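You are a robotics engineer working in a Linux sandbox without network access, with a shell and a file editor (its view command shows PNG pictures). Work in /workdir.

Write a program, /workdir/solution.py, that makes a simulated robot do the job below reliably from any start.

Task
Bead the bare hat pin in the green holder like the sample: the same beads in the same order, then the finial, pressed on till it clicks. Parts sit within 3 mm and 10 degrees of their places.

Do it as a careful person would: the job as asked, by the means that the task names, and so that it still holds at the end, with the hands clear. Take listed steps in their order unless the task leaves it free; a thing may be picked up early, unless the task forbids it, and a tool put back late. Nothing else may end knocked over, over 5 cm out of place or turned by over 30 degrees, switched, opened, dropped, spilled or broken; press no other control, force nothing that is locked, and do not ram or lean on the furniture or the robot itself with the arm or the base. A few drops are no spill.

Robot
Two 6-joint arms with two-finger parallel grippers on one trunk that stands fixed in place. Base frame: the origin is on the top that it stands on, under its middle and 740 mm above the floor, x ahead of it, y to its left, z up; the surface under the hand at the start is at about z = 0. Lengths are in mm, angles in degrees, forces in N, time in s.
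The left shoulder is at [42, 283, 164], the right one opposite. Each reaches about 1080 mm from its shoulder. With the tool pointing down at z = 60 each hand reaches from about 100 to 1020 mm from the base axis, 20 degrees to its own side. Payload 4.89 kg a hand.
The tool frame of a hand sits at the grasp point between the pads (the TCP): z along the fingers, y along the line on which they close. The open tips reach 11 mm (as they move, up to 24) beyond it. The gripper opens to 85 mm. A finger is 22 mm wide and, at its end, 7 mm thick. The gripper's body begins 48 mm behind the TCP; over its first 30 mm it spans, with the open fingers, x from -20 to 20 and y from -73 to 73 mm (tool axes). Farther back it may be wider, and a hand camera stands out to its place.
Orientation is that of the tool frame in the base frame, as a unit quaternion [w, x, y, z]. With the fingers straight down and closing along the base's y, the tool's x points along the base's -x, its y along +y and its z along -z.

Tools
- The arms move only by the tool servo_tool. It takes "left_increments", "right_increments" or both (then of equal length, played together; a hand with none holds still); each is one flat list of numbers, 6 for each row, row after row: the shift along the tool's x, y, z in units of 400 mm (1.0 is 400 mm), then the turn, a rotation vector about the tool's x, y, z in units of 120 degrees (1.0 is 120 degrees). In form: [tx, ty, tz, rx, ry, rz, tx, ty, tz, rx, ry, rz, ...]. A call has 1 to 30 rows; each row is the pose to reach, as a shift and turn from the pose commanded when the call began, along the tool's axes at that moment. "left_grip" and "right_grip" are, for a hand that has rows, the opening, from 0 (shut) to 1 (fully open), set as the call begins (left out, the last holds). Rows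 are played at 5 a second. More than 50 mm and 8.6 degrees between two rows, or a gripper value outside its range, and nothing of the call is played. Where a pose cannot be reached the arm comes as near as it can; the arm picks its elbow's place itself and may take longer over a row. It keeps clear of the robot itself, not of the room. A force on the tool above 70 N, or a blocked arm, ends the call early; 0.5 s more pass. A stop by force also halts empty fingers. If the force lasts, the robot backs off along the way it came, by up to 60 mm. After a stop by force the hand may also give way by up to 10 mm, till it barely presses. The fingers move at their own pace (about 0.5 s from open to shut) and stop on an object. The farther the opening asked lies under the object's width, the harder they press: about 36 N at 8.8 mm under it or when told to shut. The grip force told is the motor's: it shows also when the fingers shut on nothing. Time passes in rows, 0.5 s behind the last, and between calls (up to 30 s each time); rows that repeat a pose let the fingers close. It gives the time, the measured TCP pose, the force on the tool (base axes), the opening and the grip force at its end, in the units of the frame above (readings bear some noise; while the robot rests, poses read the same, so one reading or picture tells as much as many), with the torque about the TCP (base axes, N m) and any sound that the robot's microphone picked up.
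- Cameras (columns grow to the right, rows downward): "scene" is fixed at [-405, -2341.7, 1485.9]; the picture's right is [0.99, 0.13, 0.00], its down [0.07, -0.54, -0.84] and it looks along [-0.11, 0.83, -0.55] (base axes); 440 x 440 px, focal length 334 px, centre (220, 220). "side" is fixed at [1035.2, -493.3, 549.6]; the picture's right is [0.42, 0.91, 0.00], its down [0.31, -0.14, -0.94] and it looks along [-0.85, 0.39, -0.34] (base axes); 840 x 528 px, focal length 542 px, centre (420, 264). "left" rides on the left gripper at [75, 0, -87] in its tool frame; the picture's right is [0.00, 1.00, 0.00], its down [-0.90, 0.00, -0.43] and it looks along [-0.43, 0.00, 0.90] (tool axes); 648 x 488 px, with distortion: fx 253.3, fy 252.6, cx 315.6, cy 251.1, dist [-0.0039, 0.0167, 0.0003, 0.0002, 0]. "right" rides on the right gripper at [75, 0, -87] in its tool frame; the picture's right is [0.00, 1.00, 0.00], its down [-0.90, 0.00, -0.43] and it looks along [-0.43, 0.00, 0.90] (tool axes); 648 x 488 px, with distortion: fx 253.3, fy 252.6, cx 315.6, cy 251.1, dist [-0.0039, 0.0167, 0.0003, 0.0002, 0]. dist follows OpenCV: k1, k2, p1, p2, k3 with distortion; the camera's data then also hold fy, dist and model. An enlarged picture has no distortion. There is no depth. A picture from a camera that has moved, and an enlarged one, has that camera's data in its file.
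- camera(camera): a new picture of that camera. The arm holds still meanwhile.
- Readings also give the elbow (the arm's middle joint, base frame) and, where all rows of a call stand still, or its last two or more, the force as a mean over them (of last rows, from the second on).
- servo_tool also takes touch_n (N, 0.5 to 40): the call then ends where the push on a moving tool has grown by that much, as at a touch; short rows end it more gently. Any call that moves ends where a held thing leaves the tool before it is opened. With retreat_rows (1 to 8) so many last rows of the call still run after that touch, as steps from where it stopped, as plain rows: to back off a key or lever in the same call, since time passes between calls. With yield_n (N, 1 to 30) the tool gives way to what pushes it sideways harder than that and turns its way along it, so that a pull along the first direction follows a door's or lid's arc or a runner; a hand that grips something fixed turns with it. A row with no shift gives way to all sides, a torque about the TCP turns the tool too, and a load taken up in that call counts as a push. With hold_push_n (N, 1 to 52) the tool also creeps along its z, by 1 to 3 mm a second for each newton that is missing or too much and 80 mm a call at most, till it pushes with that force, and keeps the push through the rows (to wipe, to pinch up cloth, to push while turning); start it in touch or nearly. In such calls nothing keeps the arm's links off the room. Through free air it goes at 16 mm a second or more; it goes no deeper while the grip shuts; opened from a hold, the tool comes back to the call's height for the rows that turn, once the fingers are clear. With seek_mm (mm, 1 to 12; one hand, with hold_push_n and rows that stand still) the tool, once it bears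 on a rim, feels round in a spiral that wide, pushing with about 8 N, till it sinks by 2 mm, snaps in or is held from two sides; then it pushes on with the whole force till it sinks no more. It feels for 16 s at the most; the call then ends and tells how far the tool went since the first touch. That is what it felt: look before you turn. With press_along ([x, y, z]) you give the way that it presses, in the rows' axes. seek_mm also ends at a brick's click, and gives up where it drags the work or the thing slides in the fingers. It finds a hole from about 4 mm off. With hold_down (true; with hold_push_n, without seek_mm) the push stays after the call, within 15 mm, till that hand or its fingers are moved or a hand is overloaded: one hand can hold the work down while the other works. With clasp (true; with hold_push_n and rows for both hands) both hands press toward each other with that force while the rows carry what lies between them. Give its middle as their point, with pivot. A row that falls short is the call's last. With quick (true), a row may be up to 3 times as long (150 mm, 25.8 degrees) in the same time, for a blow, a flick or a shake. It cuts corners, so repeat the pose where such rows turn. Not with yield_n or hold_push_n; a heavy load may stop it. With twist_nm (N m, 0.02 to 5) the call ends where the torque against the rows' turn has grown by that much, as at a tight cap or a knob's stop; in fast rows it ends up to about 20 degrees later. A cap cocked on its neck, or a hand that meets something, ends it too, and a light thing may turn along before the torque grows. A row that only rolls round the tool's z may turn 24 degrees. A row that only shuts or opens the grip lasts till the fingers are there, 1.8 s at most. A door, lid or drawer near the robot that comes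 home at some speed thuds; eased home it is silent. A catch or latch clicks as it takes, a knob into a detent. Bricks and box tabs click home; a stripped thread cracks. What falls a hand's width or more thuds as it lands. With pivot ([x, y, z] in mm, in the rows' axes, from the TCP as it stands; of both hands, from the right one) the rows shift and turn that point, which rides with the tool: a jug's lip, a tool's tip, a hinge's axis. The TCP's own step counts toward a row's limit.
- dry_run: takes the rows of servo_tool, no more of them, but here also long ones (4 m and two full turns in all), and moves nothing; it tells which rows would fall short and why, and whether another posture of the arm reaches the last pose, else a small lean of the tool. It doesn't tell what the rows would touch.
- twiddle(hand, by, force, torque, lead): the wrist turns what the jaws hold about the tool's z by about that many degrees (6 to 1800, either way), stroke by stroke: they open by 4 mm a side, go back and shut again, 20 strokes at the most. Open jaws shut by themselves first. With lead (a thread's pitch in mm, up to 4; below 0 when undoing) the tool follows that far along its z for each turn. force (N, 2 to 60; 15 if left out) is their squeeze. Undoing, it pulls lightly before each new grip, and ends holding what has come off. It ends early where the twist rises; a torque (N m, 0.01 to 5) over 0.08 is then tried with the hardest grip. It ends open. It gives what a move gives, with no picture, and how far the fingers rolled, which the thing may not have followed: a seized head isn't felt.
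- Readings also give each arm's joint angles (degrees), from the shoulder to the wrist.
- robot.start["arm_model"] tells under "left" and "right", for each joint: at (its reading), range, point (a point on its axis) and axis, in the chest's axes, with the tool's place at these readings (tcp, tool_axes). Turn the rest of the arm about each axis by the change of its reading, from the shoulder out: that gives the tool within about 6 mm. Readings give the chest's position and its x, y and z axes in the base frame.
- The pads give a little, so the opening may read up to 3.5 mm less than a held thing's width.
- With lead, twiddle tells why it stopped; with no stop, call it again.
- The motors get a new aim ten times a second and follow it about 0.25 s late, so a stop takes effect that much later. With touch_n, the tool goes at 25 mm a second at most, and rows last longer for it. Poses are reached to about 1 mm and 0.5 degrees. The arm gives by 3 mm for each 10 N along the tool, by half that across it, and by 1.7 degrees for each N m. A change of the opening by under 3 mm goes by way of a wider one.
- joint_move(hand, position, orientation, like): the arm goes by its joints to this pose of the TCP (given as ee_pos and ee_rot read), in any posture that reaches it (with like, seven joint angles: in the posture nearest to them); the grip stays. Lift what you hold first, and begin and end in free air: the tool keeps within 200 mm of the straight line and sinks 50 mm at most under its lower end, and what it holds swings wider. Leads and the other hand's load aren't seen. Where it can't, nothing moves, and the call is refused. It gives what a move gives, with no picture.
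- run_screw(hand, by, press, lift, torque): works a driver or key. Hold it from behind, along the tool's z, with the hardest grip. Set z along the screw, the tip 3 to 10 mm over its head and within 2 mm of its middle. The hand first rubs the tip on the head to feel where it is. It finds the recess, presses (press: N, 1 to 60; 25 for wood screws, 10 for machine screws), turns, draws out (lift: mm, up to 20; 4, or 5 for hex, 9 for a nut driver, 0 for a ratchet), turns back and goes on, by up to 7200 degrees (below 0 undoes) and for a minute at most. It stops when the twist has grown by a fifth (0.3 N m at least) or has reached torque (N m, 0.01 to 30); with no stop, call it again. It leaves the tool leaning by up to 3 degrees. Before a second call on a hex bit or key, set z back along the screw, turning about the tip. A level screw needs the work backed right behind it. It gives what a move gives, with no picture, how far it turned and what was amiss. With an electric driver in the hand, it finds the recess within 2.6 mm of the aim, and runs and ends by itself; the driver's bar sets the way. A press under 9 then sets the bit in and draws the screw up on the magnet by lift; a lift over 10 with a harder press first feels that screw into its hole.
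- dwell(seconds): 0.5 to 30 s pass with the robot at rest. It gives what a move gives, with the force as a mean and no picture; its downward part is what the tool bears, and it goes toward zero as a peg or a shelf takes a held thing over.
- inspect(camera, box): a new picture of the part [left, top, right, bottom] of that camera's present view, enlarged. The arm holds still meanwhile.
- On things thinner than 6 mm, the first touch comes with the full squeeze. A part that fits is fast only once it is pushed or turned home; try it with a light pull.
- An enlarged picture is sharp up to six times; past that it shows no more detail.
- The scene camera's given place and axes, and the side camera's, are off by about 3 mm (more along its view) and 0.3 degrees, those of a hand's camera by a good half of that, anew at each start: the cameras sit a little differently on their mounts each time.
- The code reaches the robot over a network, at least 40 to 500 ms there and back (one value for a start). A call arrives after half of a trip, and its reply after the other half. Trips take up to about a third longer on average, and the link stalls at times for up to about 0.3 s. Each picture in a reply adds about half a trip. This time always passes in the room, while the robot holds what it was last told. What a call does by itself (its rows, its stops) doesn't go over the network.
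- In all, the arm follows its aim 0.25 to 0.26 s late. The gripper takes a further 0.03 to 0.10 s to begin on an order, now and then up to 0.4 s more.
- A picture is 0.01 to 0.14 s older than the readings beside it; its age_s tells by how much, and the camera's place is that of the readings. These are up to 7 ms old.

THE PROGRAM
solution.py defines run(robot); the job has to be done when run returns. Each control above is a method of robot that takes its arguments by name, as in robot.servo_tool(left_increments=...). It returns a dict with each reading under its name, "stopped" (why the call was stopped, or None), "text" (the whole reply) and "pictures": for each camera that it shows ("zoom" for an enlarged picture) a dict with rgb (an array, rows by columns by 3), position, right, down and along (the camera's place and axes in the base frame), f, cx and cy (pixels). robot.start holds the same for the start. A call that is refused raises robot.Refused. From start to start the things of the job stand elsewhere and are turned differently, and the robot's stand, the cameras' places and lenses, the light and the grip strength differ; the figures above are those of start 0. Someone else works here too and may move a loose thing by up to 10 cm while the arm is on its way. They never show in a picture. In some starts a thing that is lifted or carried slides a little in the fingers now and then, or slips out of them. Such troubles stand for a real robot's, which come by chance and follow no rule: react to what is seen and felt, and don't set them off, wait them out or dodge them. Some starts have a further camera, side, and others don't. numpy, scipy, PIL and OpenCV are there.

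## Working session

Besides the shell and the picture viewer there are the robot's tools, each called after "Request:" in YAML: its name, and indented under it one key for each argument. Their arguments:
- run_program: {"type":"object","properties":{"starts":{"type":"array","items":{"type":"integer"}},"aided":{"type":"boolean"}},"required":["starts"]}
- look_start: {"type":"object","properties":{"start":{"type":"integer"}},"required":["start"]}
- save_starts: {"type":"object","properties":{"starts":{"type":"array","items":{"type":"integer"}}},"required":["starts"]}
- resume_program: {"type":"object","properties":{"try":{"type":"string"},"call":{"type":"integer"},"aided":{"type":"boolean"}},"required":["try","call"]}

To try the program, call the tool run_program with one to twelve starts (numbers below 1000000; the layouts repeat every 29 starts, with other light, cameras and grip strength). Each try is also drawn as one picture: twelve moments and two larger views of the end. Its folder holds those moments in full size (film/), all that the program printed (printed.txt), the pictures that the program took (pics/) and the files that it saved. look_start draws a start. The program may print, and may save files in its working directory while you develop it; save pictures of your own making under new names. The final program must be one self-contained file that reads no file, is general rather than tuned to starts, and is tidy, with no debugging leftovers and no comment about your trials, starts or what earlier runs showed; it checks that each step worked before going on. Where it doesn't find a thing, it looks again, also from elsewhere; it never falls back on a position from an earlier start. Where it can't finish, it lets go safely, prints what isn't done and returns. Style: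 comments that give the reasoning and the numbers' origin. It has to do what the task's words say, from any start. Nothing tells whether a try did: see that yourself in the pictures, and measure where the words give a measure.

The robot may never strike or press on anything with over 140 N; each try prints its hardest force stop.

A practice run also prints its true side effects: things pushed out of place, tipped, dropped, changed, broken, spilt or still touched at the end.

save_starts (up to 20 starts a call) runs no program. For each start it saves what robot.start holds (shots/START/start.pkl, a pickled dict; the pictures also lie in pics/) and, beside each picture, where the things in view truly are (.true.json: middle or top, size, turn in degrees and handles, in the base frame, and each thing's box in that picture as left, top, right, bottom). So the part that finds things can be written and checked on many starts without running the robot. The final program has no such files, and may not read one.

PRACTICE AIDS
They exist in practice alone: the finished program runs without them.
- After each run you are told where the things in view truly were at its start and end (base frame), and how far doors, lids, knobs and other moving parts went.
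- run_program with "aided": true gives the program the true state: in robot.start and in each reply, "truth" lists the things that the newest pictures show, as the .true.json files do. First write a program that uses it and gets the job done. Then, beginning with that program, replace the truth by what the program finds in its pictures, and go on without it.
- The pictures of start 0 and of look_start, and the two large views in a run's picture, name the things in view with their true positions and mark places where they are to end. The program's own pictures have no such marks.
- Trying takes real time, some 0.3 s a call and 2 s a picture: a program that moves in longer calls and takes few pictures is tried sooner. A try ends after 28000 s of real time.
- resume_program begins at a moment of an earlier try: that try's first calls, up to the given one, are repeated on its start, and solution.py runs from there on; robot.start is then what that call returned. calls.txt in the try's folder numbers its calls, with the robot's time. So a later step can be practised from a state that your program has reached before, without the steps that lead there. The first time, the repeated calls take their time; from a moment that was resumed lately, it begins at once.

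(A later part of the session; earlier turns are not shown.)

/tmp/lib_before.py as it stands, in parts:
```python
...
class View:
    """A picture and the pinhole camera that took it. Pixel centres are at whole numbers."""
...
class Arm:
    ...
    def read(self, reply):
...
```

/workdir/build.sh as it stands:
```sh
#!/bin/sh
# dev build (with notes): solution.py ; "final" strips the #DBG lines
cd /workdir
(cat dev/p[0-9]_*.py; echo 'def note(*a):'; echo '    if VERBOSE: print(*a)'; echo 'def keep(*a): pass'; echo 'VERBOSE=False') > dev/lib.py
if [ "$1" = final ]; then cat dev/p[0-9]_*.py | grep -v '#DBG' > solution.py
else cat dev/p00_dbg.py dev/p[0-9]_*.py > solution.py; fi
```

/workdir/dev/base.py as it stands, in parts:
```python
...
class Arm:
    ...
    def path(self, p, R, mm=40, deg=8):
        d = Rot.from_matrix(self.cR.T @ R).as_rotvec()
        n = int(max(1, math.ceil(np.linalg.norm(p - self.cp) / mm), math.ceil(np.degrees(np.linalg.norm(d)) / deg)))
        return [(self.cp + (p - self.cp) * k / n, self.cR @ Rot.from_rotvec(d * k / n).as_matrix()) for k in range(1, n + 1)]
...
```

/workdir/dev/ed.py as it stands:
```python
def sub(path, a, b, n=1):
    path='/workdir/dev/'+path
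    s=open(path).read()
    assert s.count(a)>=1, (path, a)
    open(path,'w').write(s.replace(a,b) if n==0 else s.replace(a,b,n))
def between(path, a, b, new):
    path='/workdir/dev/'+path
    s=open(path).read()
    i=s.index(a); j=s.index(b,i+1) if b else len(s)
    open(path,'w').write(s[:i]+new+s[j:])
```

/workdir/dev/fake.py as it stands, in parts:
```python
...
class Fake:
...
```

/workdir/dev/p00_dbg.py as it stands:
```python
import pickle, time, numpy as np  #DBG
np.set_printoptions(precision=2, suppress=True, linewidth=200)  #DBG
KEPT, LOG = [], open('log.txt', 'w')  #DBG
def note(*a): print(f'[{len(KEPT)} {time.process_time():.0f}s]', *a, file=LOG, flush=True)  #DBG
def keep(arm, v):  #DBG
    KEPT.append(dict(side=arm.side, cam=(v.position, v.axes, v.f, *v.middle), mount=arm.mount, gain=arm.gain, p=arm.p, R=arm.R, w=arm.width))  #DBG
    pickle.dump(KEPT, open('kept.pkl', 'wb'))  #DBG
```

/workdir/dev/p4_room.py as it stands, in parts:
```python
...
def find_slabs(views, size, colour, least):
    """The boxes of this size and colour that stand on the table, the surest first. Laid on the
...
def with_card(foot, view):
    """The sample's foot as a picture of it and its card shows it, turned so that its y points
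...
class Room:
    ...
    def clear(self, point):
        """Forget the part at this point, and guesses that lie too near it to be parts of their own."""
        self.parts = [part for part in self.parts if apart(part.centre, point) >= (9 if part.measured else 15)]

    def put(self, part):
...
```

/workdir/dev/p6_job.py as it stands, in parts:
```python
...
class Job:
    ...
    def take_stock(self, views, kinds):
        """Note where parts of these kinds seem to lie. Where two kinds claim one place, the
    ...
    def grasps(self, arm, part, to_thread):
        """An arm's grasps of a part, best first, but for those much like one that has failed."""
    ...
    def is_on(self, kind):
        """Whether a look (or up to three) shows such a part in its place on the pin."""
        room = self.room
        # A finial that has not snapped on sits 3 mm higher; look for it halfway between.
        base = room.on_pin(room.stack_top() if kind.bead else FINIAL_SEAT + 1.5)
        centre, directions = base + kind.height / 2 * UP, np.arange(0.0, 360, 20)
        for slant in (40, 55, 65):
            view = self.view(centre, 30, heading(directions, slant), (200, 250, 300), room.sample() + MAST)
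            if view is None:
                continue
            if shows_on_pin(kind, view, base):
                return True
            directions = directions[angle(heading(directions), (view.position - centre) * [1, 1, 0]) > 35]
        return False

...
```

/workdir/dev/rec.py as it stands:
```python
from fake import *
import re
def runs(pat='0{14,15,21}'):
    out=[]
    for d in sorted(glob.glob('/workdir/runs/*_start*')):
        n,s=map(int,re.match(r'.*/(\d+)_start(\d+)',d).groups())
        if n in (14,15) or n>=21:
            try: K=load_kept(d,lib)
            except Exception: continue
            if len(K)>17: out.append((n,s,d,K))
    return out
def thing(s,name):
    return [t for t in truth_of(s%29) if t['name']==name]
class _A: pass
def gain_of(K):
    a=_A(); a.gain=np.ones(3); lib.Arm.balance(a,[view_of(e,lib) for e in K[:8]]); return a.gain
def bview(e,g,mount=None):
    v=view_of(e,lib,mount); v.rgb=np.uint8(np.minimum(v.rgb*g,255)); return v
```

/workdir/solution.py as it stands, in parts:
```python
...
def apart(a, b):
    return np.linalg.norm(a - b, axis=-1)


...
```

```bash
cd /workdir/dev; python3 - <<'E'
from ed import *
sub('p4_room.py','''        self.parts = [part for part in self.parts if apart(part.centre, point) >= (9 if part.measured else 15)]''','''        self.parts = [part for part in self.parts
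                      if apart(part.centre, point) >= (9 if part.measured else 15)]''')
sub('p6_job.py','A finial that has not snapped on sits 3 mm higher; look for it halfway between.','A finial that has not snapped on sits up to 3 mm higher; look for it halfway between.')
E
cd ..; ./build.sh final; cd dev; cat > lint.py <<'E'
import ast,collections,builtins,symtable
src=open('/workdir/solution.py').read(); T=ast.parse(src)
loads=collections.Counter(n.id for n in ast.walk(T) if isinstance(n,ast.Name) and isinstance(n.ctx,ast.Load))
attrs=collections.Counter(n.attr for n in ast.walk(T) if isinstance(n,ast.Attribute) and isinstance(n.ctx,ast.Load))
for n in ast.walk(T):
    if isinstance(n,(ast.FunctionDef,ast.ClassDef)) and not loads[n.name] and not attrs[n.name] and not n.name.startswith('__'): print('unused def',n.name)
    if isinstance(n,ast.Attribute) and isinstance(n.ctx,ast.Store) and not attrs[n.attr]: print('unused attr',n.attr)
    if isinstance(n,ast.Name) and isinstance(n.ctx,ast.Store) and not loads[n.id] and not attrs[n.id] and n.id!='_': print('unused name',n.id)
    if isinstance(n,(ast.Import,ast.ImportFrom)):
        for a in n.names:
            if not loads[(a.asname or a.name)]: print('unused import',a.name)
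    if isinstance(n,ast.FunctionDef):
        L={m.id for m in ast.walk(n) if isinstance(m,ast.Name) and isinstance(m.ctx,ast.Load)}
        S={m.id for m in ast.walk(n) if isinstance(m,ast.Name) and isinstance(m.ctx,ast.Store)}|{a.arg for a in n.args.args}
        if S-L-{'_','self'}: print('unused local',n.name,S-L-{'_','self'})
st=symtable.symtable(src,'s','exec'); G={s.get_name() for s in st.get_symbols() if s.is_assigned() or s.is_imported() or s.is_namespace()}
def walk(t):
    for s in t.get_symbols():
        if t is not st and s.is_global() and s.get_name() not in G and not hasattr(builtins,s.get_name()): print('undefined',t.get_name(),s.get_name())
        if t is not st and t.get_type()=='function' and s.is_local() and s.get_name() in G: print('shadows',t.get_name(),s.get_name())
    for c in t.get_children(): walk(c)
walk(st)
E
python3 lint.py; cat > /tmp/t.py <<'E'
import sys; sys.path.insert(0,'/workdir/dev'); sys.path.insert(0,'/tmp')
from rec import *
import lib_before as old
n,s,d,K=[r for r in runs() if r[1]==143][0]
res=[]
for m in (old,lib):
    V=[m.View(*e['cam'],np.uint8(np.minimum(cv2.imread(e['file'])[...,::-1]*K[10]['gain'],255))) for e in K[:9]]
    f=Fake(s%29); job=m.Job(f); room=job.room
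    room.plate=m.find_slabs(V[:8],*m.PLATE)[0]; room.boards=m.find_slabs(V[:8],*m.BOARD); room.foot=m.with_card(m.find_slabs(V[:8],*m.FOOT)[0],V[8]); room.tip=np.r_[room.plate.centre[:2],187]
    job.take_stock(V[:8],m.BEADS+[m.FINIAL])
    out=[room.plate.centre,room.foot.centre]+[b.centre for b in room.boards]+[np.r_[p.centre,p.score] for p in job.leads]
    for p in room.parts:
        p.measured=True
        for t in (True,False):
            g=next(job.grasps(job.arm,p,t),None); out.append(np.r_[g.cost,g.p,g.R.ravel()] if g else np.zeros(1))
    res.append(np.concatenate(out))
print(res[0].shape,res[1].shape,np.abs(res[0]-res[1]).max())
E
OMP_NUM_THREADS=1 python3 /tmp/t.py
```

```text
unused def run
shadows heading azimuth
shadows hand_balls y
shadows __init__ radius
shadows __init__ radius
shadows __init__ height
shadows clearance y
shadows links radius
shadows read y
shadows solids radius
shadows gaps radius
shadows look radius
shadows rim_edges radius
shadows aimed radius
shadows shift_window radius
shadows shift_search radius
shadows attitudes azimuth
shadows colour_share radius
shadows bolts height
shadows grasp_options y
shadows genexpr y
shadows view radius
shadows overview y
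shadows search azimuth
shadows search y
shadows put_down height
(344,) (344,) 5.960464477539063e-08
```

```bash
cd /workdir; ./build.sh final; wc solution.py; grep -n "DBG\|fault" solution.py | head; sed -n 1,330p solution.py
```

```text
  1893  13564 100554 solution.py
917:    best = max(fitting, key=scores.get, default=None)
"""Bead the bare hat pin like the sample, then press the finial on.

All is found with the hand cameras, by fitting the edges of known shapes to their pictures.
1. Look over the bench for the holder, the sample, the boards and the loose parts.
2. Look at the pin's tip from all sides, to learn where it is and how the camera sits.
3. Read the sample's beads, from the bottom up.
4. For each of them and for the finial: measure it from close by, grip it across its hole, see
   it and the tip in one picture, lower it by feel, let go, and look whether it sits on the pin.
   A part that has been moved or has slipped out is looked for anew.

Lengths are in mm, angles in degrees, forces in N; places are in the base frame.
"""
import collections
import itertools
import math

import cv2
import numpy as np
from scipy import ndimage
from scipy.optimize import least_squares
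from scipy.spatial import ConvexHull
from scipy.spatial.transform import Rotation

UP = np.array([0.0, 0.0, 1.0])
TOOL_DOWN = np.diag([-1.0, 1.0, -1.0])


class Trouble(Exception):
    """A step did not work out; the message says which."""


class Missing(Trouble):
    """A part was not found anywhere, so that trying again is of no use."""


def unit(v):
    v = np.asarray(v, float)
    return v / np.maximum(np.linalg.norm(v, axis=-1, keepdims=True), 1e-12)


def turn(axis, degrees):
    """Rotation matrix (or a stack of them, for an array of angles)."""
    return Rotation.from_rotvec(np.radians(degrees)[..., None] * unit(axis)).as_matrix()


def angle(a, b):
    return np.degrees(np.arccos(np.clip(np.sum(unit(a) * unit(b), -1), -1, 1)))


def turn_between(Ra, Rb):
    """The rotation vector from Ra to Rb, in the axes of Ra."""
    return np.degrees(Rotation.from_matrix(Ra.T @ Rb).as_rotvec())


def heading(azimuth, tilt=90.0):
    """Unit vector that leans from the vertical by tilt toward the azimuth."""
    a, t = np.broadcast_arrays(np.radians(azimuth), np.radians(tilt))
    return np.stack([np.sin(t) * np.cos(a), np.sin(t) * np.sin(a), np.cos(t)], -1)


def upright_to(axis):
    """The least rotation that takes the vertical to this axis."""
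    side = np.cross(UP, axis)
    return turn(side if np.linalg.norm(side) > 1e-6 else [1, 0, 0], angle(UP, axis))


def tool_axes(yaw, lean=0.0):
    """Fingers down, then leaned toward the yaw; a positive lean puts the camera underneath."""
    return turn(UP, yaw) @ turn([0, -1, 0], lean) @ TOOL_DOWN


def weigh_in(doubt, rows, miss, spreads):
    """One Kalman step. For an estimate with this covariance, found to miss by so much along the
    rows (give or take the spreads): its correction, and the covariance that remains."""
    gain = doubt @ rows.T @ np.linalg.inv(rows @ doubt @ rows.T + np.diag(np.square(spreads)))
    return gain @ miss, doubt - gain @ rows @ doubt


def apart(a, b):
    return np.linalg.norm(a - b, axis=-1)


def moved_pose(centre, R, x):
    """A pose shifted by x[:3] (mm) and turned by x[3:6] (degrees), along the base's axes."""
    return centre + x[:3], Rotation.from_rotvec(np.radians(x[3:6])).as_matrix() @ R

# ---------------------------------------------------------------------------------------------
# The robot's shape and the room it moves in
# ---------------------------------------------------------------------------------------------

def fingertip(opening):
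    """How far the tips reach past the TCP: they swing on 57 mm links, 11 mm open, 24 mm shut."""
    return 24.3 - 57.15 + math.sqrt(57.15 ** 2 - (opening / 2 - 5) ** 2)


def hand_balls(opening):
    """Balls (x, y, z, radius) in the tool frame that cover the hand, as measured in pictures
    of it. The fingers are true to size; the rest has about 5 mm of margin."""
    tip, y = fingertip(opening), opening / 2
    half = [(x, y + dy, tip - 0.2, 0.2) for x in (-10.8, 0, 10.8) for dy in (0.2, 6.8)]
    half += [(x, y + 3.5, tip - d, 3.5) for x in (-7.5, -2.5, 2.5, 7.5) for d in (3.5, 9, 16, 24)]
    half += [(x, y + 8.5, tip - d, 6) for x in (-4.5, 4.5) for d in (13, 22, 32)]
    half += [(x, y + dy, tip - 46, 13) for x in (-5, 5) for dy in (10, 21)]
    half += [(x, (y + 22 + 58) / 2, (tip - 46 - 72) / 2, 15) for x in (-6, 6)]
    half += [(0, 58, -74, 20), (0, 55, -92, 20), (0, 30, -72, 25), (0, 10, -72, 25), (0, 22, -95, 27)]
    half += [(-41, 10, z, 18) for z in (-95, -115)]                      # box opposite the camera
    half += [(85, 7, -101, 23), (58, 0, -113, 15)]                       # camera and its bracket
    half = np.array(half, float)
    wrist = [(0, 0, z, 48) for z in (-135, -165, -195, -230, -260, -285)]
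    return np.vstack([half, half * [1, -1, 1, 1], wrist])


class Box:
    """An upright box, turned by yaw."""

    def __init__(self, centre, yaw, size):
        self.centre, self.yaw, self.R = np.asarray(centre, float), yaw, turn(UP, yaw)
        self.half = np.asarray(size, float) / 2
        reach = np.abs(self.R) @ self.half
        self.low, self.high = self.centre - reach, self.centre + reach

    def distance(self, points):
        d = np.abs((points - self.centre) @ self.R) - self.half
        return np.linalg.norm(np.maximum(d, 0), axis=-1) + np.minimum(d.max(-1), 0)


class Rod:
    """All points within a radius of a line piece (a ball, if its ends are the same)."""

    def __init__(self, a, b, radius):
        self.a, self.along, self.radius = np.asarray(a, float), np.subtract(b, a), radius
        self.low, self.high = np.minimum(a, b) - radius, np.maximum(a, b) + radius

    def distance(self, points):
        d = points - self.a
        t = np.clip(d @ self.along / max(self.along @ self.along, 1e-9), 0, 1)
        return apart(d, t[..., None] * self.along) - self.radius


class Drum:
    """An upright cylinder that stands on the table."""

    def __init__(self, xy, radius, height):
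        self.xy, self.radius, self.height = np.asarray(xy[:2], float), radius, height
        self.low, self.high = np.r_[self.xy - radius, 0], np.r_[self.xy + radius, height]

    def distance(self, points):
        d = np.stack([apart(points[..., :2], self.xy) - self.radius, points[..., 2] - self.height], -1)
        return np.linalg.norm(np.maximum(d, 0), axis=-1) + np.minimum(d.max(-1), 0)


# The robot's own mast between the arms: foot, block, bracket and pole, measured in pictures.
MAST = [Drum((0, 0), 53, 42), Box((3, 0, 65), 0, (100, 72, 50)), Box((-18, 0, 100), 0, (198, 58, 22)),
        Rod((-11, 0, 110), (-130, 0, 800), 24), Rod((-130, 0, 800), (-100, 0, 1100), 60)]


def clearance(centres, radii, solids, cap=40.0):
    """Least gap (up to cap) between each set of balls [set, ball, xyz] and the solids."""
    radii = np.broadcast_to(radii, centres.shape[:2]).ravel()
    points = centres.reshape(-1, 3)
    gap = np.full(len(points), cap)
    x, y, z = np.ascontiguousarray(points.T)
    pad = radii + cap
    for solid in solids:
        near = np.flatnonzero(z < solid.high[2] + pad)
        for k, v in ((1, y), (0, x)):
            near = near[(v[near] > solid.low[k] - pad[near]) & (v[near] < solid.high[k] + pad[near])]
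        gap[near] = np.minimum(gap[near], solid.distance(points[near]) - radii[near])
    return gap.reshape(centres.shape[:2]).min(1)


def in_sight(eyes, point, solids, margin=10.0):
    """Whether each eye sees all that lies within the margin of a point."""
    ways = np.reshape(eyes, (-1, 3)) - point
    steps = np.minimum(np.arange(14, 400, 8.0), np.linalg.norm(ways, axis=1, keepdims=True))
    return clearance(point + steps[..., None] * unit(ways)[:, None], 0, solids, margin + 1) > margin


class Chain:
    """Closed-form kinematics of one arm, elbow up. The left arm is the right one mirrored."""

    def __init__(self, start, side):
        model = start['arm_model'][side]
        point, axis, tcp = (np.array(model[k]) for k in ('point', 'axis', 'tcp'))
        self.flip = np.array([1.0, -1.0 if side == 'left' else 1.0, 1.0])
        self.base = (point[0] + start['chest position']) * self.flip
        self.upper = np.linalg.norm(np.cross(point[3] - point[1], axis[1]))
        self.fore = np.linalg.norm(np.cross(point[4] - point[3], axis[1]))
        self.offset = abs((point[5] - point[0]) @ axis[1])
        self.wrist = abs((point[6] - point[5]) @ axis[5])
        self.hand = abs((tcp - point[5]) @ axis[6])
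        # The third joint of the model is a dummy. Stay 6 degrees inside the ranges, and 20 from
        # the wrist's singular postures at 0 and 180.
        self.limits = np.delete(np.array(model['range']), 2, 0) + [6, -6]
        self.limits[4] = (20, 160)

    def _frames(self, q):
        t, a, b, c, d, e = np.radians(q).T[..., None]
        out = np.hstack([np.cos(t), np.sin(t), 0 * t])
        across = np.cross(UP, out)
        elbow = self.base + self.upper * (np.sin(a) * out + np.cos(a) * UP)
        wrist = elbow + self.fore * (np.sin(a + b) * out + np.cos(a + b) * UP)
        n = np.cos(c - a - b) * out + np.sin(c - a - b) * UP
        z = np.cos(d) * across + np.sin(d) * np.cross(across, n)
        x = -np.cos(e) * n - np.sin(e) * np.cross(z, n)
        p = wrist + self.offset * across + self.wrist * n + self.hand * z
        return p, np.stack([x, np.cross(z, x), z], -1), across, elbow, wrist, n

    def forward(self, q):
        p, R = self._frames(np.atleast_2d(q))[:2]
        return p * self.flip, R * np.outer(self.flip, self.flip)

    def inverse(self, p, R):
        """Joint angles for each pose, NaN where it is out of reach."""
        R = np.reshape(R, (-1, 3, 3)) * np.outer(self.flip, self.flip)
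        x, z = R[..., 0], R[..., 2]
        w = np.reshape(p, (-1, 3)) * self.flip - self.hand * z - self.base
        with np.errstate(invalid='ignore', divide='ignore'):
            t = np.arctan2(w[:, 1], w[:, 0]) - np.arcsin(self.offset / np.hypot(w[:, 0], w[:, 1]))
            out = np.stack([np.cos(t), np.sin(t), 0 * t], -1)
            across = np.cross(UP, out)
            n = unit(np.cross(z, across))
            w = w - self.wrist * n
            r, h = (w * out).sum(1), w[:, 2]
            b = np.arccos((r * r + h * h - self.upper ** 2 - self.fore ** 2) / (2 * self.upper * self.fore))
            a = np.arctan2(r, h) - np.arctan2(self.fore * np.sin(b), self.upper + self.fore * np.cos(b))
            c = a + b + np.arctan2(n[:, 2], (n * out).sum(1))
            d = np.arccos(np.clip((z * across).sum(1), -1, 1))
            e = np.arctan2(-(np.cross(z, n) * x).sum(1), -(n * x).sum(1))
            q = np.degrees(np.stack([t, a, b, c, d, e], -1))
            q[~((q >= self.limits[:, 0]) & (q <= self.limits[:, 1])).all(1)] = np.nan
        return q

    def links(self, q):
        """(from, to, radius) of the shoulder, upper arm, elbow, forearm and two wrist housings,
        as they measure in pictures of the arm."""
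        _, _, across, elbow, wrist, n = self._frames(np.atleast_2d(q))
        base, side = self.base + 0 * elbow, self.offset * across
        pieces = [(base, base + 1.15 * side, 68), (base + side, elbow + side, 56),
                  (elbow, elbow + 1.15 * side, 66), (elbow, wrist, 48),
                  (wrist - 0.15 * side, wrist + side, 48),
                  (wrist + side - 20 * n, wrist + side + self.wrist * n, 48)]
        return [(a * self.flip, b * self.flip, radius) for a, b, radius in pieces]


# ---------------------------------------------------------------------------------------------
# Pictures
# ---------------------------------------------------------------------------------------------

# The hand camera in the tool frame, from the robot's data: its place, and right, down, along.
CAMERA_AT = np.array([75.0, 0.0, -87.0])
CAMERA_AXES = turn([0, -1, 0], 25.47) @ turn(UP, 90.0)


def scaled(rgb, gain):
    return np.uint8(np.minimum(rgb * gain, 255))


class View:
    """A picture and the pinhole camera that took it. Pixel centres are at whole numbers."""

    def __init__(self, position, axes, f, cx, cy, rgb=None):
        self.position, self.axes, self.f, self.rgb = position, axes, f, rgb
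        self.middle, self.blobs = np.array([cx, cy], float), None

    def project(self, points):
        d = (points - self.position) @ self.axes
        return self.middle + self.f * d[..., :2] / np.maximum(d[..., 2:], 1e-3)

    def scale(self, point):
        """Pixels per mm at that point."""
        return self.f / ((point - self.position) @ self.axes[:, 2])

    def ray(self, pixels):
        d = (np.asarray(pixels, float) - self.middle) / self.f
        return unit(np.concatenate([d, np.ones_like(d[..., :1])], -1) @ self.axes.T)

    def at_height(self, pixels, z):
        d = self.ray(pixels)
        return self.position + d * (z - self.position[2]) / d[..., 2:]

    def inside(self, pixels, border=0):
        h, w = self.rgb.shape[:2]
        return ((pixels >= border) & (pixels <= (w - 1 - border, h - 1 - border))).all(-1)

    def remounted(self, x):
        """With the camera shifted by x[:3] (mm) and turned by x[3:] (degrees) in its own axes."""
        axes = self.axes
        if len(x) > 3:
            axes = axes @ Rotation.from_rotvec(np.radians(x[3:6])).as_matrix()
        return View(self.position + self.axes @ x[:3], axes, self.f, *self.middle, self.rgb)


# ---------------------------------------------------------------------------------------------
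# One arm: its readings, its moves and its camera
# ---------------------------------------------------------------------------------------------

class Arm:
    ROW_MM, ROW_DEGREES, ROWS = 40.0, 8.0, 28    # under a call's 50 mm, 8.6 degrees and 30 rows
    SHORT = 'it fell short'                      # as the robot keeps its own distance from itself
    SCATTER = np.array([0.7] * 3 + [0.2] * 3)    # of where a move ends, in mm and degrees

    def __init__(self, robot, side):
        self.robot, self.side = robot, side
        self.chain = Chain(robot.start, side)
        self.foot = Drum(self.chain.base * self.chain.flip, 80, 110)
        self.lens = robot.start['pictures'][side]
        self.mount = np.zeros(6)      # how the camera sits, against the robot's data: see View.remounted
        self.gain = np.ones(3)        # takes the colour cast out of its pictures
        self.tip = None               # where this arm's readings put the pin's tip
        self.clicked = False
        self.read(robot.start)
        self.reset_aim()

    def read(self, reply):
        side = self.side
        w, x, y, z = reply[side + '_ee_rot']
        self.p, self.R = np.array(reply[side + '_ee_pos']), Rotation.from_quat([x, y, z, w]).as_matrix()
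        self.q = np.delete(reply[side + '_joint angles'], 2)
        self.width, self.force = reply[side + '_grip_width'], np.array(reply[side + '_force'])
        self.clicked |= any(word in str(reply.get('heard')) for word in ('snap', 'click'))
        return reply

    def reset_aim(self):
        """Rows count from the commanded pose, which is not told: keep an estimate of it."""
        self.aim, self.doubt = (self.p, self.R), np.diag(self.SCATTER ** 2)

    def follow_aim(self, p, R):
        """The arm comes to rest a little off its aim, anew at each move, so chasing one reading
        would do harm: average them. An error in the aim's turn grows with the way gone."""
```

```bash
cd /workdir; sed -n 330,700p solution.py
```

```text
        would do harm: average them. An error in the aim's turn grows with the way gone."""
        carried = np.eye(6)
        carried[:3, 3:] = np.radians(np.cross(np.eye(3), p - self.aim[0])).T
        doubt = carried @ self.doubt @ carried.T + np.diag(0.03 * self.SCATTER) ** 2
        miss = np.r_[self.p - p, R @ turn_between(R, self.R)]
        step, self.doubt = weigh_in(doubt, np.eye(6), miss, self.SCATTER)
        self.aim = moved_pose(p, R, step)

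    def solids(self, q):
        """This arm in a posture, for the other one to keep clear of."""
        (p,), (R,) = self.chain.forward(q)
        z = R[:, 2]
        return ([Rod(a[0], b[0], radius) for a, b, radius in self.chain.links(q)]
                + [self.foot, Rod(p - 280 * z, p - 50 * z, 60), Rod(p - 80 * z, p - 75 * z, 110)])

    def gaps(self, q, opening, solids, load=None, pose=None):
        """Least gap to the table, the solids and the arm's own trunk at each posture; below 0
        where they meet or the posture is NaN. load is a held ball (x, y, z, radius)."""
        q = np.atleast_2d(q)
        gap = np.full(len(q), -99.0)
        good = ~np.isnan(q).any(1)
        if not good.any():
            return gap
        p, R = self.chain.forward(q[good]) if pose is None else (pose[0][good], pose[1][good])
        balls = hand_balls(opening) if load is None else np.vstack([hand_balls(opening), load])
        hand = p[:, None] + balls[:, :3] @ R.transpose(0, 2, 1)
        links = self.chain.links(q[good])
        steps = [np.linspace(0, 1, n)[:, None] for n in (3, 9, 3, 10, 4, 4)]
        limbs = [a[:, None] + t * (b - a)[:, None] for (a, b, _), t in zip(links, steps)]
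        centres = np.concatenate([hand] + limbs[1:], 1)
        radii = np.concatenate([balls[:, 3]] + [[r] * len(t) for (_, _, r), t in zip(links[1:], steps[1:])])
        least = np.minimum(clearance(centres, radii, solids), (centres[..., 2] - radii).min(1))
        # The hand and the wrist against the arm's own foot, shoulder and upper arm.
        far = np.concatenate([hand[:, ::3], hand[:, -6:]] + limbs[4:], 1)
        far_radii = np.r_[balls[::3, 3], balls[-6:, 3], radii[-8:]]
        least = np.minimum(least, clearance(far, far_radii, [self.foot]))
        for a, b, radius in links[:2]:
            d, along = far - a[:, None], (b - a)[:, None]
            t = np.clip((d * along).sum(-1) / (along * along).sum(-1), 0, 1)
            least = np.minimum(least, (apart(d, t[..., None] * along) - far_radii).min(1) - radius)
        gap[good] = least
        return gap

    def pose_gaps(self, p, R, opening, solids, load=None):
        p, R = np.reshape(p, (-1, 3)), np.reshape(R, (-1, 3, 3))
        R = np.broadcast_to(R, (len(p), 3, 3))
        return self.gaps(self.chain.inverse(p, R), opening, solids, load, (p, R))

    def rows(self, poses):
        """The argument of servo_tool for these poses; its units are 400 mm and 120 degrees."""
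        p0, R0 = self.aim
        rows = [np.r_[R0.T @ (p - p0) / 400, turn_between(R0, R) / 120] for p, R in poses]
        return {self.side + '_increments': np.concatenate(rows).tolist()}

    def play(self, poses, **options):
        """Follow these poses. Returns why the arm did not get to the last one, or None."""
        for first in range(0, len(poses), self.ROWS):
            part = poses[first:first + self.ROWS]
            p, R = part[-1]
            reply = self.read(self.robot.servo_tool(**self.rows(part), **options))
            # A pose is reached to 1 mm and 0.5 degrees, and a push of 20 N costs another 6 mm.
            if reply['stopped'] or apart(self.p, p) > 12 or np.linalg.norm(turn_between(R, self.R)) > 3:
                self.reset_aim()
                return reply['stopped'] or self.SHORT
            if np.linalg.norm(self.force) < 2 and apart(p, self.aim[0]) > 0:
                self.follow_aim(p, R)
            else:       # under a load the arm gives, and without a move the reading tells nothing new
                self.aim = (p, R)
        return None

    def move(self, p, step=ROW_MM, **options):
        """Straight to a place, without turning; the rows that repeat it let the arm come to rest."""
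        p0, R = self.aim
        places = np.linspace(p0, p, max(1, math.ceil(apart(p, p0) / step)) + 1)[1:]
        return self.play([(place, R) for place in [*places, p, p]], **options)

    def feel(self, p, force, step=4.0):
        """Straight toward a place till the push grows by this force. True if it got there."""
        (p0, R0), doubt = self.aim, self.doubt
        stopped = self.move(p, step=step, touch_n=force)
        if stopped and 'line' in stopped:       # the robot's aim stays on the line after a touch
            self.aim, self.doubt = (p0 + unit(p - p0) * (unit(p - p0) @ (self.p - p0)), R0), doubt
        return not stopped

    def grip(self, opening):
        """Four rows at rest, 0.8 s, give the fingers time to get there."""
        self.play([self.aim] * 4, **{self.side + '_grip': min(opening / 85.0, 1.0)})

    def bears(self):
        """The weight on the tool. One reading is off by 0.5 N, the mean of ten by 0.16."""
        return -np.mean([self.robot.dwell(seconds=0.5)[self.side + '_force'][2] for _ in range(10)])

    def reaches(self, poses):
        """Whether the robot, which keeps its own distance from itself, would follow these poses."""
        return 'short' not in self.robot.dry_run(**self.rows(poses))['text']

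    def sweep(self, postures, fine=1.0):
        """Postures along straight joint moves through the given ones, a row apart at most."""
        out = []
        for a, b in zip(postures, postures[1:]):
            p, R = self.chain.forward(np.linspace(a, b, 13))
            step = np.linalg.norm(np.diff(p, axis=0), axis=1).max() * 12
            spin = Rotation.from_matrix(R[:-1].transpose(0, 2, 1) @ R[1:]).magnitude().max() * 12
            n = math.ceil(max(step / self.ROW_MM, np.degrees(spin) / self.ROW_DEGREES, 0.5) * fine)
            out.append(np.linspace(a, b, n + 1)[1:])
        return np.vstack(out)

    def route(self, goal, solids, load, margin):
        """Postures from here to the goal posture that keep clear by the margin, or None: straight
        if that is free, else lifted at both ends, else by way of a third posture high up."""
        ends = np.array([self.q, goal])
        p, R = self.chain.forward(ends)
        opening = self.width
        at_ends = self.gaps(ends, opening, solids, load)

        def free(postures):
            if np.isnan(postures).any():
                return False
            q = self.sweep(postures, 3.0)
            # An end may lie closer to something; the margin then builds up over 90 mm from there.
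            off = apart(self.chain.forward(q)[0][:, None], p)
            need = np.minimum((np.minimum(at_ends, margin) - 1.5 + margin * off / 90).min(1), margin)
            return (self.gaps(q, opening, solids, load) >= need).all()

        def raised(k, z, back):
            start = p[k] - back * R[k][:, 2]
            rise = [start + UP * h for h in np.linspace(0, max(z - start[2], 0), 4)]
            return self.chain.inverse(rise, np.tile(R[k], (4, 1, 1)))

        if free(ends):
            return ends
        # Heights that clear the holder's post, the pin, the sample's card, and all by a wide way.
        for back, z in itertools.product((0, 50), (130, 240, 310, 400)):
            way = np.vstack([ends[:1], raised(0, z, back), raised(1, z, back)[::-1], ends[1:]])
            if free(way):
                return way
        outs = []
        for k in (0, 1):
            lifts = (raised(k, z, back) for z in (400, 310, 240, 130) for back in (0, 50))
            outs.append(next((np.vstack([ends[k], way]) for way in lifts if free(np.vstack([ends[k], way]))),
                             ends[k:k + 1]))
        middle = (outs[0][-1] + outs[1][-1]) / 2
        for swing, shoulder, elbow in itertools.product((0, -25, -50, 25), (0, 20, -20), (80, 55)):
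            via = [middle[0] + swing, shoulder, elbow, shoulder + elbow, 90, middle[5]]
            way = np.vstack([outs[0], via, outs[1][::-1]])
            if free(way):
                return way
        return None

    def travel(self, p, R, solids, load=None):
        """Go to a pose by a free way. False if there is none."""
        goal = self.chain.inverse(p, R)[0]
        # The arm lags by 0.25 s and so cuts corners, by up to 18 mm. Where room is short, go slowly.
        for slow in (1, 3):
            way = None if np.isnan(goal).any() else self.route(goal, solids, load, 18.0 / slow)
            if way is not None:
                break
        else:
            return False
        poses = []
        for a, b in zip(way, way[1:]):
            if np.abs(a - b).max() > 0.01:
                poses += list(zip(*self.chain.forward(self.sweep([a, b], slow))))
        stopped = self.play([self.aim] + poses + [(p, R)] * 3)
        if stopped not in (None, self.SHORT):
            raise Trouble(f'the {self.side} arm was stopped on its way ({stopped})')
        return not stopped

    def camera_at(self, p, R):
        lens = (self.lens[k] for k in ('f', 'cx', 'cy'))
        return View(p + R @ CAMERA_AT, R @ CAMERA_AXES, *lens).remounted(self.mount)

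    def enlarge(self, box):
        """An enlarged picture (it has no distortion), with the camera's mount error taken out."""
        picture = self.robot.inspect(camera=self.side, box=[int(round(v)) for v in box])['pictures']['zoom']
        axes = Rotation.from_matrix(np.stack([picture[k] for k in ('right', 'down', 'along')], 1)).as_matrix()
        # The picture's own data tell the tool's pose at that moment, and to more places.
        self.R = axes @ CAMERA_AXES.T
        self.p = picture['position'] - self.R @ CAMERA_AT
        lens = picture['f'], picture['cx'] - 0.5, picture['cy'] - 0.5       # it counts from the corner
        view = View(np.array(picture['position']), axes, *lens, scaled(picture['rgb'], self.gain))
        return view.remounted(self.mount)

    def balance(self, views):
        """Take the colour cast out of these pictures of the whole bench, and out of all that
        follow. The palest 3 % of the bench are its grey boards."""
        pixels = np.vstack([cv2.blur(view.rgb, (7, 7))[::3, ::3].reshape(-1, 3) for view in views])
        pixels = pixels[pixels.max(1) < 245]        # glare is clipped, and tells nothing
        grey = np.median(pixels[pixels.min(1) >= np.percentile(pixels.min(1), 97)], 0)
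        self.gain = self.gain * grey.mean() / grey
        for view in views:
            view.rgb = scaled(view.rgb, grey.mean() / grey)

    def look(self, point, radius):
        """An enlarged picture of what lies within the radius of a point."""
        camera = self.camera_at(self.p, self.R)
        size = np.array(self.lens['rgb'].shape[1::-1], float)
        share = np.clip(2 * radius * camera.scale(point) / size[1], 1 / 6, 0.98)    # sharp up to 6 times
        half = size / 2 * share
        middle = np.clip(camera.project(point), half, size - half)
        return self.enlarge(np.r_[middle - half, middle + half])


# ---------------------------------------------------------------------------------------------
# Shapes, and fitting their edges to pictures
# ---------------------------------------------------------------------------------------------

class Shape:
    """Short pieces of the edges of convex solids, each with the normals of its two faces.
    A piece shows as outline where one face looks at the camera, as a crease where both do."""

    def __init__(self, pieces):
        table = np.array(pieces, float)
        self.point, self.along, self.face_a, self.face_b = (table[:, k:k + 3] for k in (0, 3, 6, 9))
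        self.crease, self.rim = table[:, 12] > 0, table[:, 12] > 1

    def seen(self, centre, R, view, creases=True):
        """Indices, pixels, unit normals in the picture and lengths (mm) of the pieces in sight."""
        sight = (view.position - centre) @ R - self.point
        a, b = (sight * self.face_a).sum(1), (sight * self.face_b).sum(1)
        grazing = 0.12 * np.linalg.norm(sight[0])     # faces seen at under 7 degrees show no edge
        k = np.flatnonzero((a * b < 0) | (creases & self.crease & (a > grazing) & (b > grazing)))
        pixels = view.project(centre + self.point[k] @ R.T)
        along = view.project(centre + (self.point[k] + self.along[k]) @ R.T) - pixels
        return k, pixels, unit(along[:, ::-1] * [1, -1]), np.linalg.norm(along, axis=1) / view.scale(centre)


def solid_edges(rings, step):
    """Edge pieces of the convex solid spanned by rings of corners [ring, corner, xyz]."""
    rings = np.asarray(rings, float)
    ahead = np.roll(rings, -1, 1)
    faces = unit(np.cross(ahead[1:] - rings[:-1], rings[1:] - ahead[:-1]))
    cap = np.broadcast_to(UP, (1,) + rings.shape[1:])
    bands = np.concatenate([-cap, faces, cap])
    pieces = []
    around = rings, ahead, bands[:-1], bands[1:]
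    upward = rings[:-1], rings[1:], faces, np.roll(faces, 1, 1)
    for group in (around, upward):
        for a, b, face_a, face_b in zip(*(g.reshape(-1, 3) for g in group)):
            n = math.ceil(apart(a, b) / step)
            crease = face_a @ face_b < math.cos(math.radians(25))      # a gentler one hardly shows
            pieces += [[*(a + (b - a) * (k + 0.5) / n), *((b - a) / n), *face_a, *face_b, crease]
                       for k in range(n)]
    return pieces


def turned_edges(profile, sides=24, step=1.5, phase=0.0):
    """A solid of revolution, or a regular prism, from its (radius, height) profile."""
    corners = heading(phase + np.arange(sides) * 360.0 / sides)
    return solid_edges([r * corners + z * UP for r, z in profile], step)


def box_edges(size, centre, step):
    corners = np.array([(-1, -1, 0), (1, -1, 0), (1, 1, 0), (-1, 1, 0)]) * size / 2 + centre
    return solid_edges([corners - size[2] / 2 * UP, corners + size[2] / 2 * UP], step)


def rim_edges(radius, z):
    """The rim of a hole in the end face at this height."""
    out, face = heading(np.arange(16) * 22.5), np.sign(z) * UP
    return [[*(radius * o + z * UP), *(np.cross(UP, o) * radius * math.pi / 8), *face, *face, 2] for o in out]


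def aimed(view, point, radius, scale):
    """The part of a picture about a point, as if taken straight at it with scale pixels per mm."""
    along = unit(point - view.position)
    right = unit(np.cross(view.axes[:, 1], along))
    half = round(radius * scale)
    patch = View(view.position, np.stack([right, np.cross(along, right), along], 1),
                 scale * apart(point, view.position), half, half)
    grid = np.stack(np.meshgrid(*[np.arange(2 * half + 1)] * 2), -1)
    source = view.project(view.position + patch.ray(grid)).astype(np.float32)
    shrink = view.scale(point) / scale
    rgb = view.rgb.astype(np.float32)
    if shrink > 1.2:
        rgb = cv2.GaussianBlur(rgb, (0, 0), 0.4 * shrink)
    patch.rgb = cv2.remap(rgb, source, None, cv2.INTER_CUBIC, borderMode=cv2.BORDER_REPLICATE).clip(0, 255)
    return patch


def sample_at(image, pixels):
    flat = np.ascontiguousarray(pixels, np.float32).reshape(len(pixels), -1, 2)
    values = cv2.remap(image, flat, None, cv2.INTER_LINEAR, borderMode=cv2.BORDER_REPLICATE)
    return values.reshape(pixels.shape[:-1] + image.shape[2:])


def strength(slope, brightness):
    """0 to 1 for an edge of so many grey levels per pixel: one half at a slope of 2.5 % of the
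    brightness. It saturates, so that the finial's faint outline counts beside its highlights."""
    square = (slope / (0.025 * (brightness + 25))) ** 2
    return square / (1 + square)


def edge_maps(rgb, bins=12):
    """Edge strength for each of the directions that an edge's normal may have."""
    image = cv2.GaussianBlur(rgb.astype(np.float32), (0, 0), 0.9)
    gx, gy = (cv2.Sobel(image, cv2.CV_32F, k, 1 - k, scale=1 / 8) for k in (1, 0))
    xx, xy, yy = (cv2.GaussianBlur((a * b).mean(2), (0, 0), 0.8) for a, b in ((gx, gx), (gx, gy), (gy, gy)))
    brightness = image.mean(2)
    maps = []
    for t in np.arange(bins) * math.pi / bins:
        across = xx * math.cos(t) ** 2 + 2 * xy * math.cos(t) * math.sin(t) + yy * math.sin(t) ** 2
        slope = np.sqrt(np.maximum(across, 0)) - np.sqrt(np.maximum(xx + yy - across, 0))
        maps.append(strength(np.maximum(slope, 0), brightness))
    return np.array(maps, np.float32)


def blurred(maps, pixels):
    """Edge maps that forgive a little in place and in direction."""
    maps = np.array([cv2.GaussianBlur(layer, (0, 0), pixels) for layer in maps])
    return 0.8 * maps + 0.1 * (np.roll(maps, 1, 0) + np.roll(maps, -1, 0))


def normal_bin(normals, bins=12):
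    return np.round(np.arctan2(normals[..., 1], normals[..., 0]) * bins / math.pi).astype(int) % bins


def find_edges(view, pixels, normals, reach):
    """Along each normal, the offset (pixels) of the likeliest edge within reach, and its strength."""
    n = math.ceil(2 * reach) + 2
    steps = np.arange(-n - 2, n + 3) / 2
    beside = normals[:, ::-1] * [1, -1]
    line = pixels[:, None] + steps[:, None] * normals[:, None]
    image = view.rgb.astype(np.float32, copy=False)
    profile = sum(sample_at(image, line + s * beside[:, None]) for s in (-1.5, -0.5, 0.5, 1.5)) / 4
    slope = np.sqrt((ndimage.gaussian_filter1d(profile, 1.4, 1, order=1, mode='nearest') ** 2).mean(2)) * 2
    before, here, after = slope[:, 1:-3], slope[:, 2:-2], slope[:, 3:-1]
    power = strength(here, profile[:, 2:-2].mean(2)) * ((here >= before) & (here > after))
    best = (power * (1 + here / (here.max(1, keepdims=True) + 1e-6))
            * np.exp(-0.5 * (steps[2:-2] / (0.6 * reach)) ** 2)).argmax(1)
    a, b, c, power = (v[np.arange(len(best)), best] for v in (before, here, after, power))
    offset = steps[2:-2][best] + 0.25 * np.clip((a - c) / np.minimum(a - 2 * b + c, -1e-6), -1, 1)
    return offset, power * view.inside(pixels, 3)


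def refine(scene, spread, reaches):
    """Move a model onto the edges in the pictures, searching less far (mm) at each round.
    scene(x) lists (shape, centre, R, view); x starts at 0, give or take its spread."""
    spread = np.asarray(spread, float)
    x = np.zeros(len(spread))
    for reach in reaches:
        now = scene(x)
        nudged = [scene(x + d) for d in np.diag(spread * 1e-3)]
        rows, misses, weights = [], [], []
        for i, (shape, centre, R, view) in enumerate(now):
            k, pixels, normals, lengths = shape.seen(centre, R, view)
            scale = view.scale(centre)
            offset, power = find_edges(view, pixels, normals, max(reach * scale, 1.0))
            moved = [v.project(c + s.point[k] @ M.T) for s, c, M, v in (other[i] for other in nudged)]
            rows.append(((np.array(moved) - pixels) * normals).sum(-1).T * 1e3 / scale)
            misses.append(offset / scale)
            weights.append(power * lengths * np.where(shape.rim[k], 3.0, 1.0))
        J, miss, weight = np.vstack(rows), np.concatenate(misses), np.concatenate(weights)
        step = np.zeros(len(x))
        for width in (1.0, 0.5, 0.35, 0.35):     # stray edges lose their say, round by round
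            w = weight / (1 + ((miss - J @ step) / (width * reach)) ** 2) ** 2 / (0.3 + reach) ** 2
            step = np.linalg.solve((J.T * w) @ J + np.eye(len(x)), (J.T * w) @ miss - x / spread)
        x = x + step * spread
    return x


def edge_support(shape, centre, R, view, reach):
    """For each piece in sight: its index, its length and how well an edge bears it out (0 to 1)."""
    k, pixels, normals, lengths = shape.seen(centre, R, view)
    reach = max(reach * view.scale(centre), 1.0)
    offset, power = find_edges(view, pixels, normals, reach)
    return k, lengths, power * np.exp(-0.5 * (offset / reach) ** 2)


def shift_window(view, guess, radius, span, scale, weigh):
    """A patch about a thing of this radius, at scale pixels per mm, and its weighed edge maps so
```

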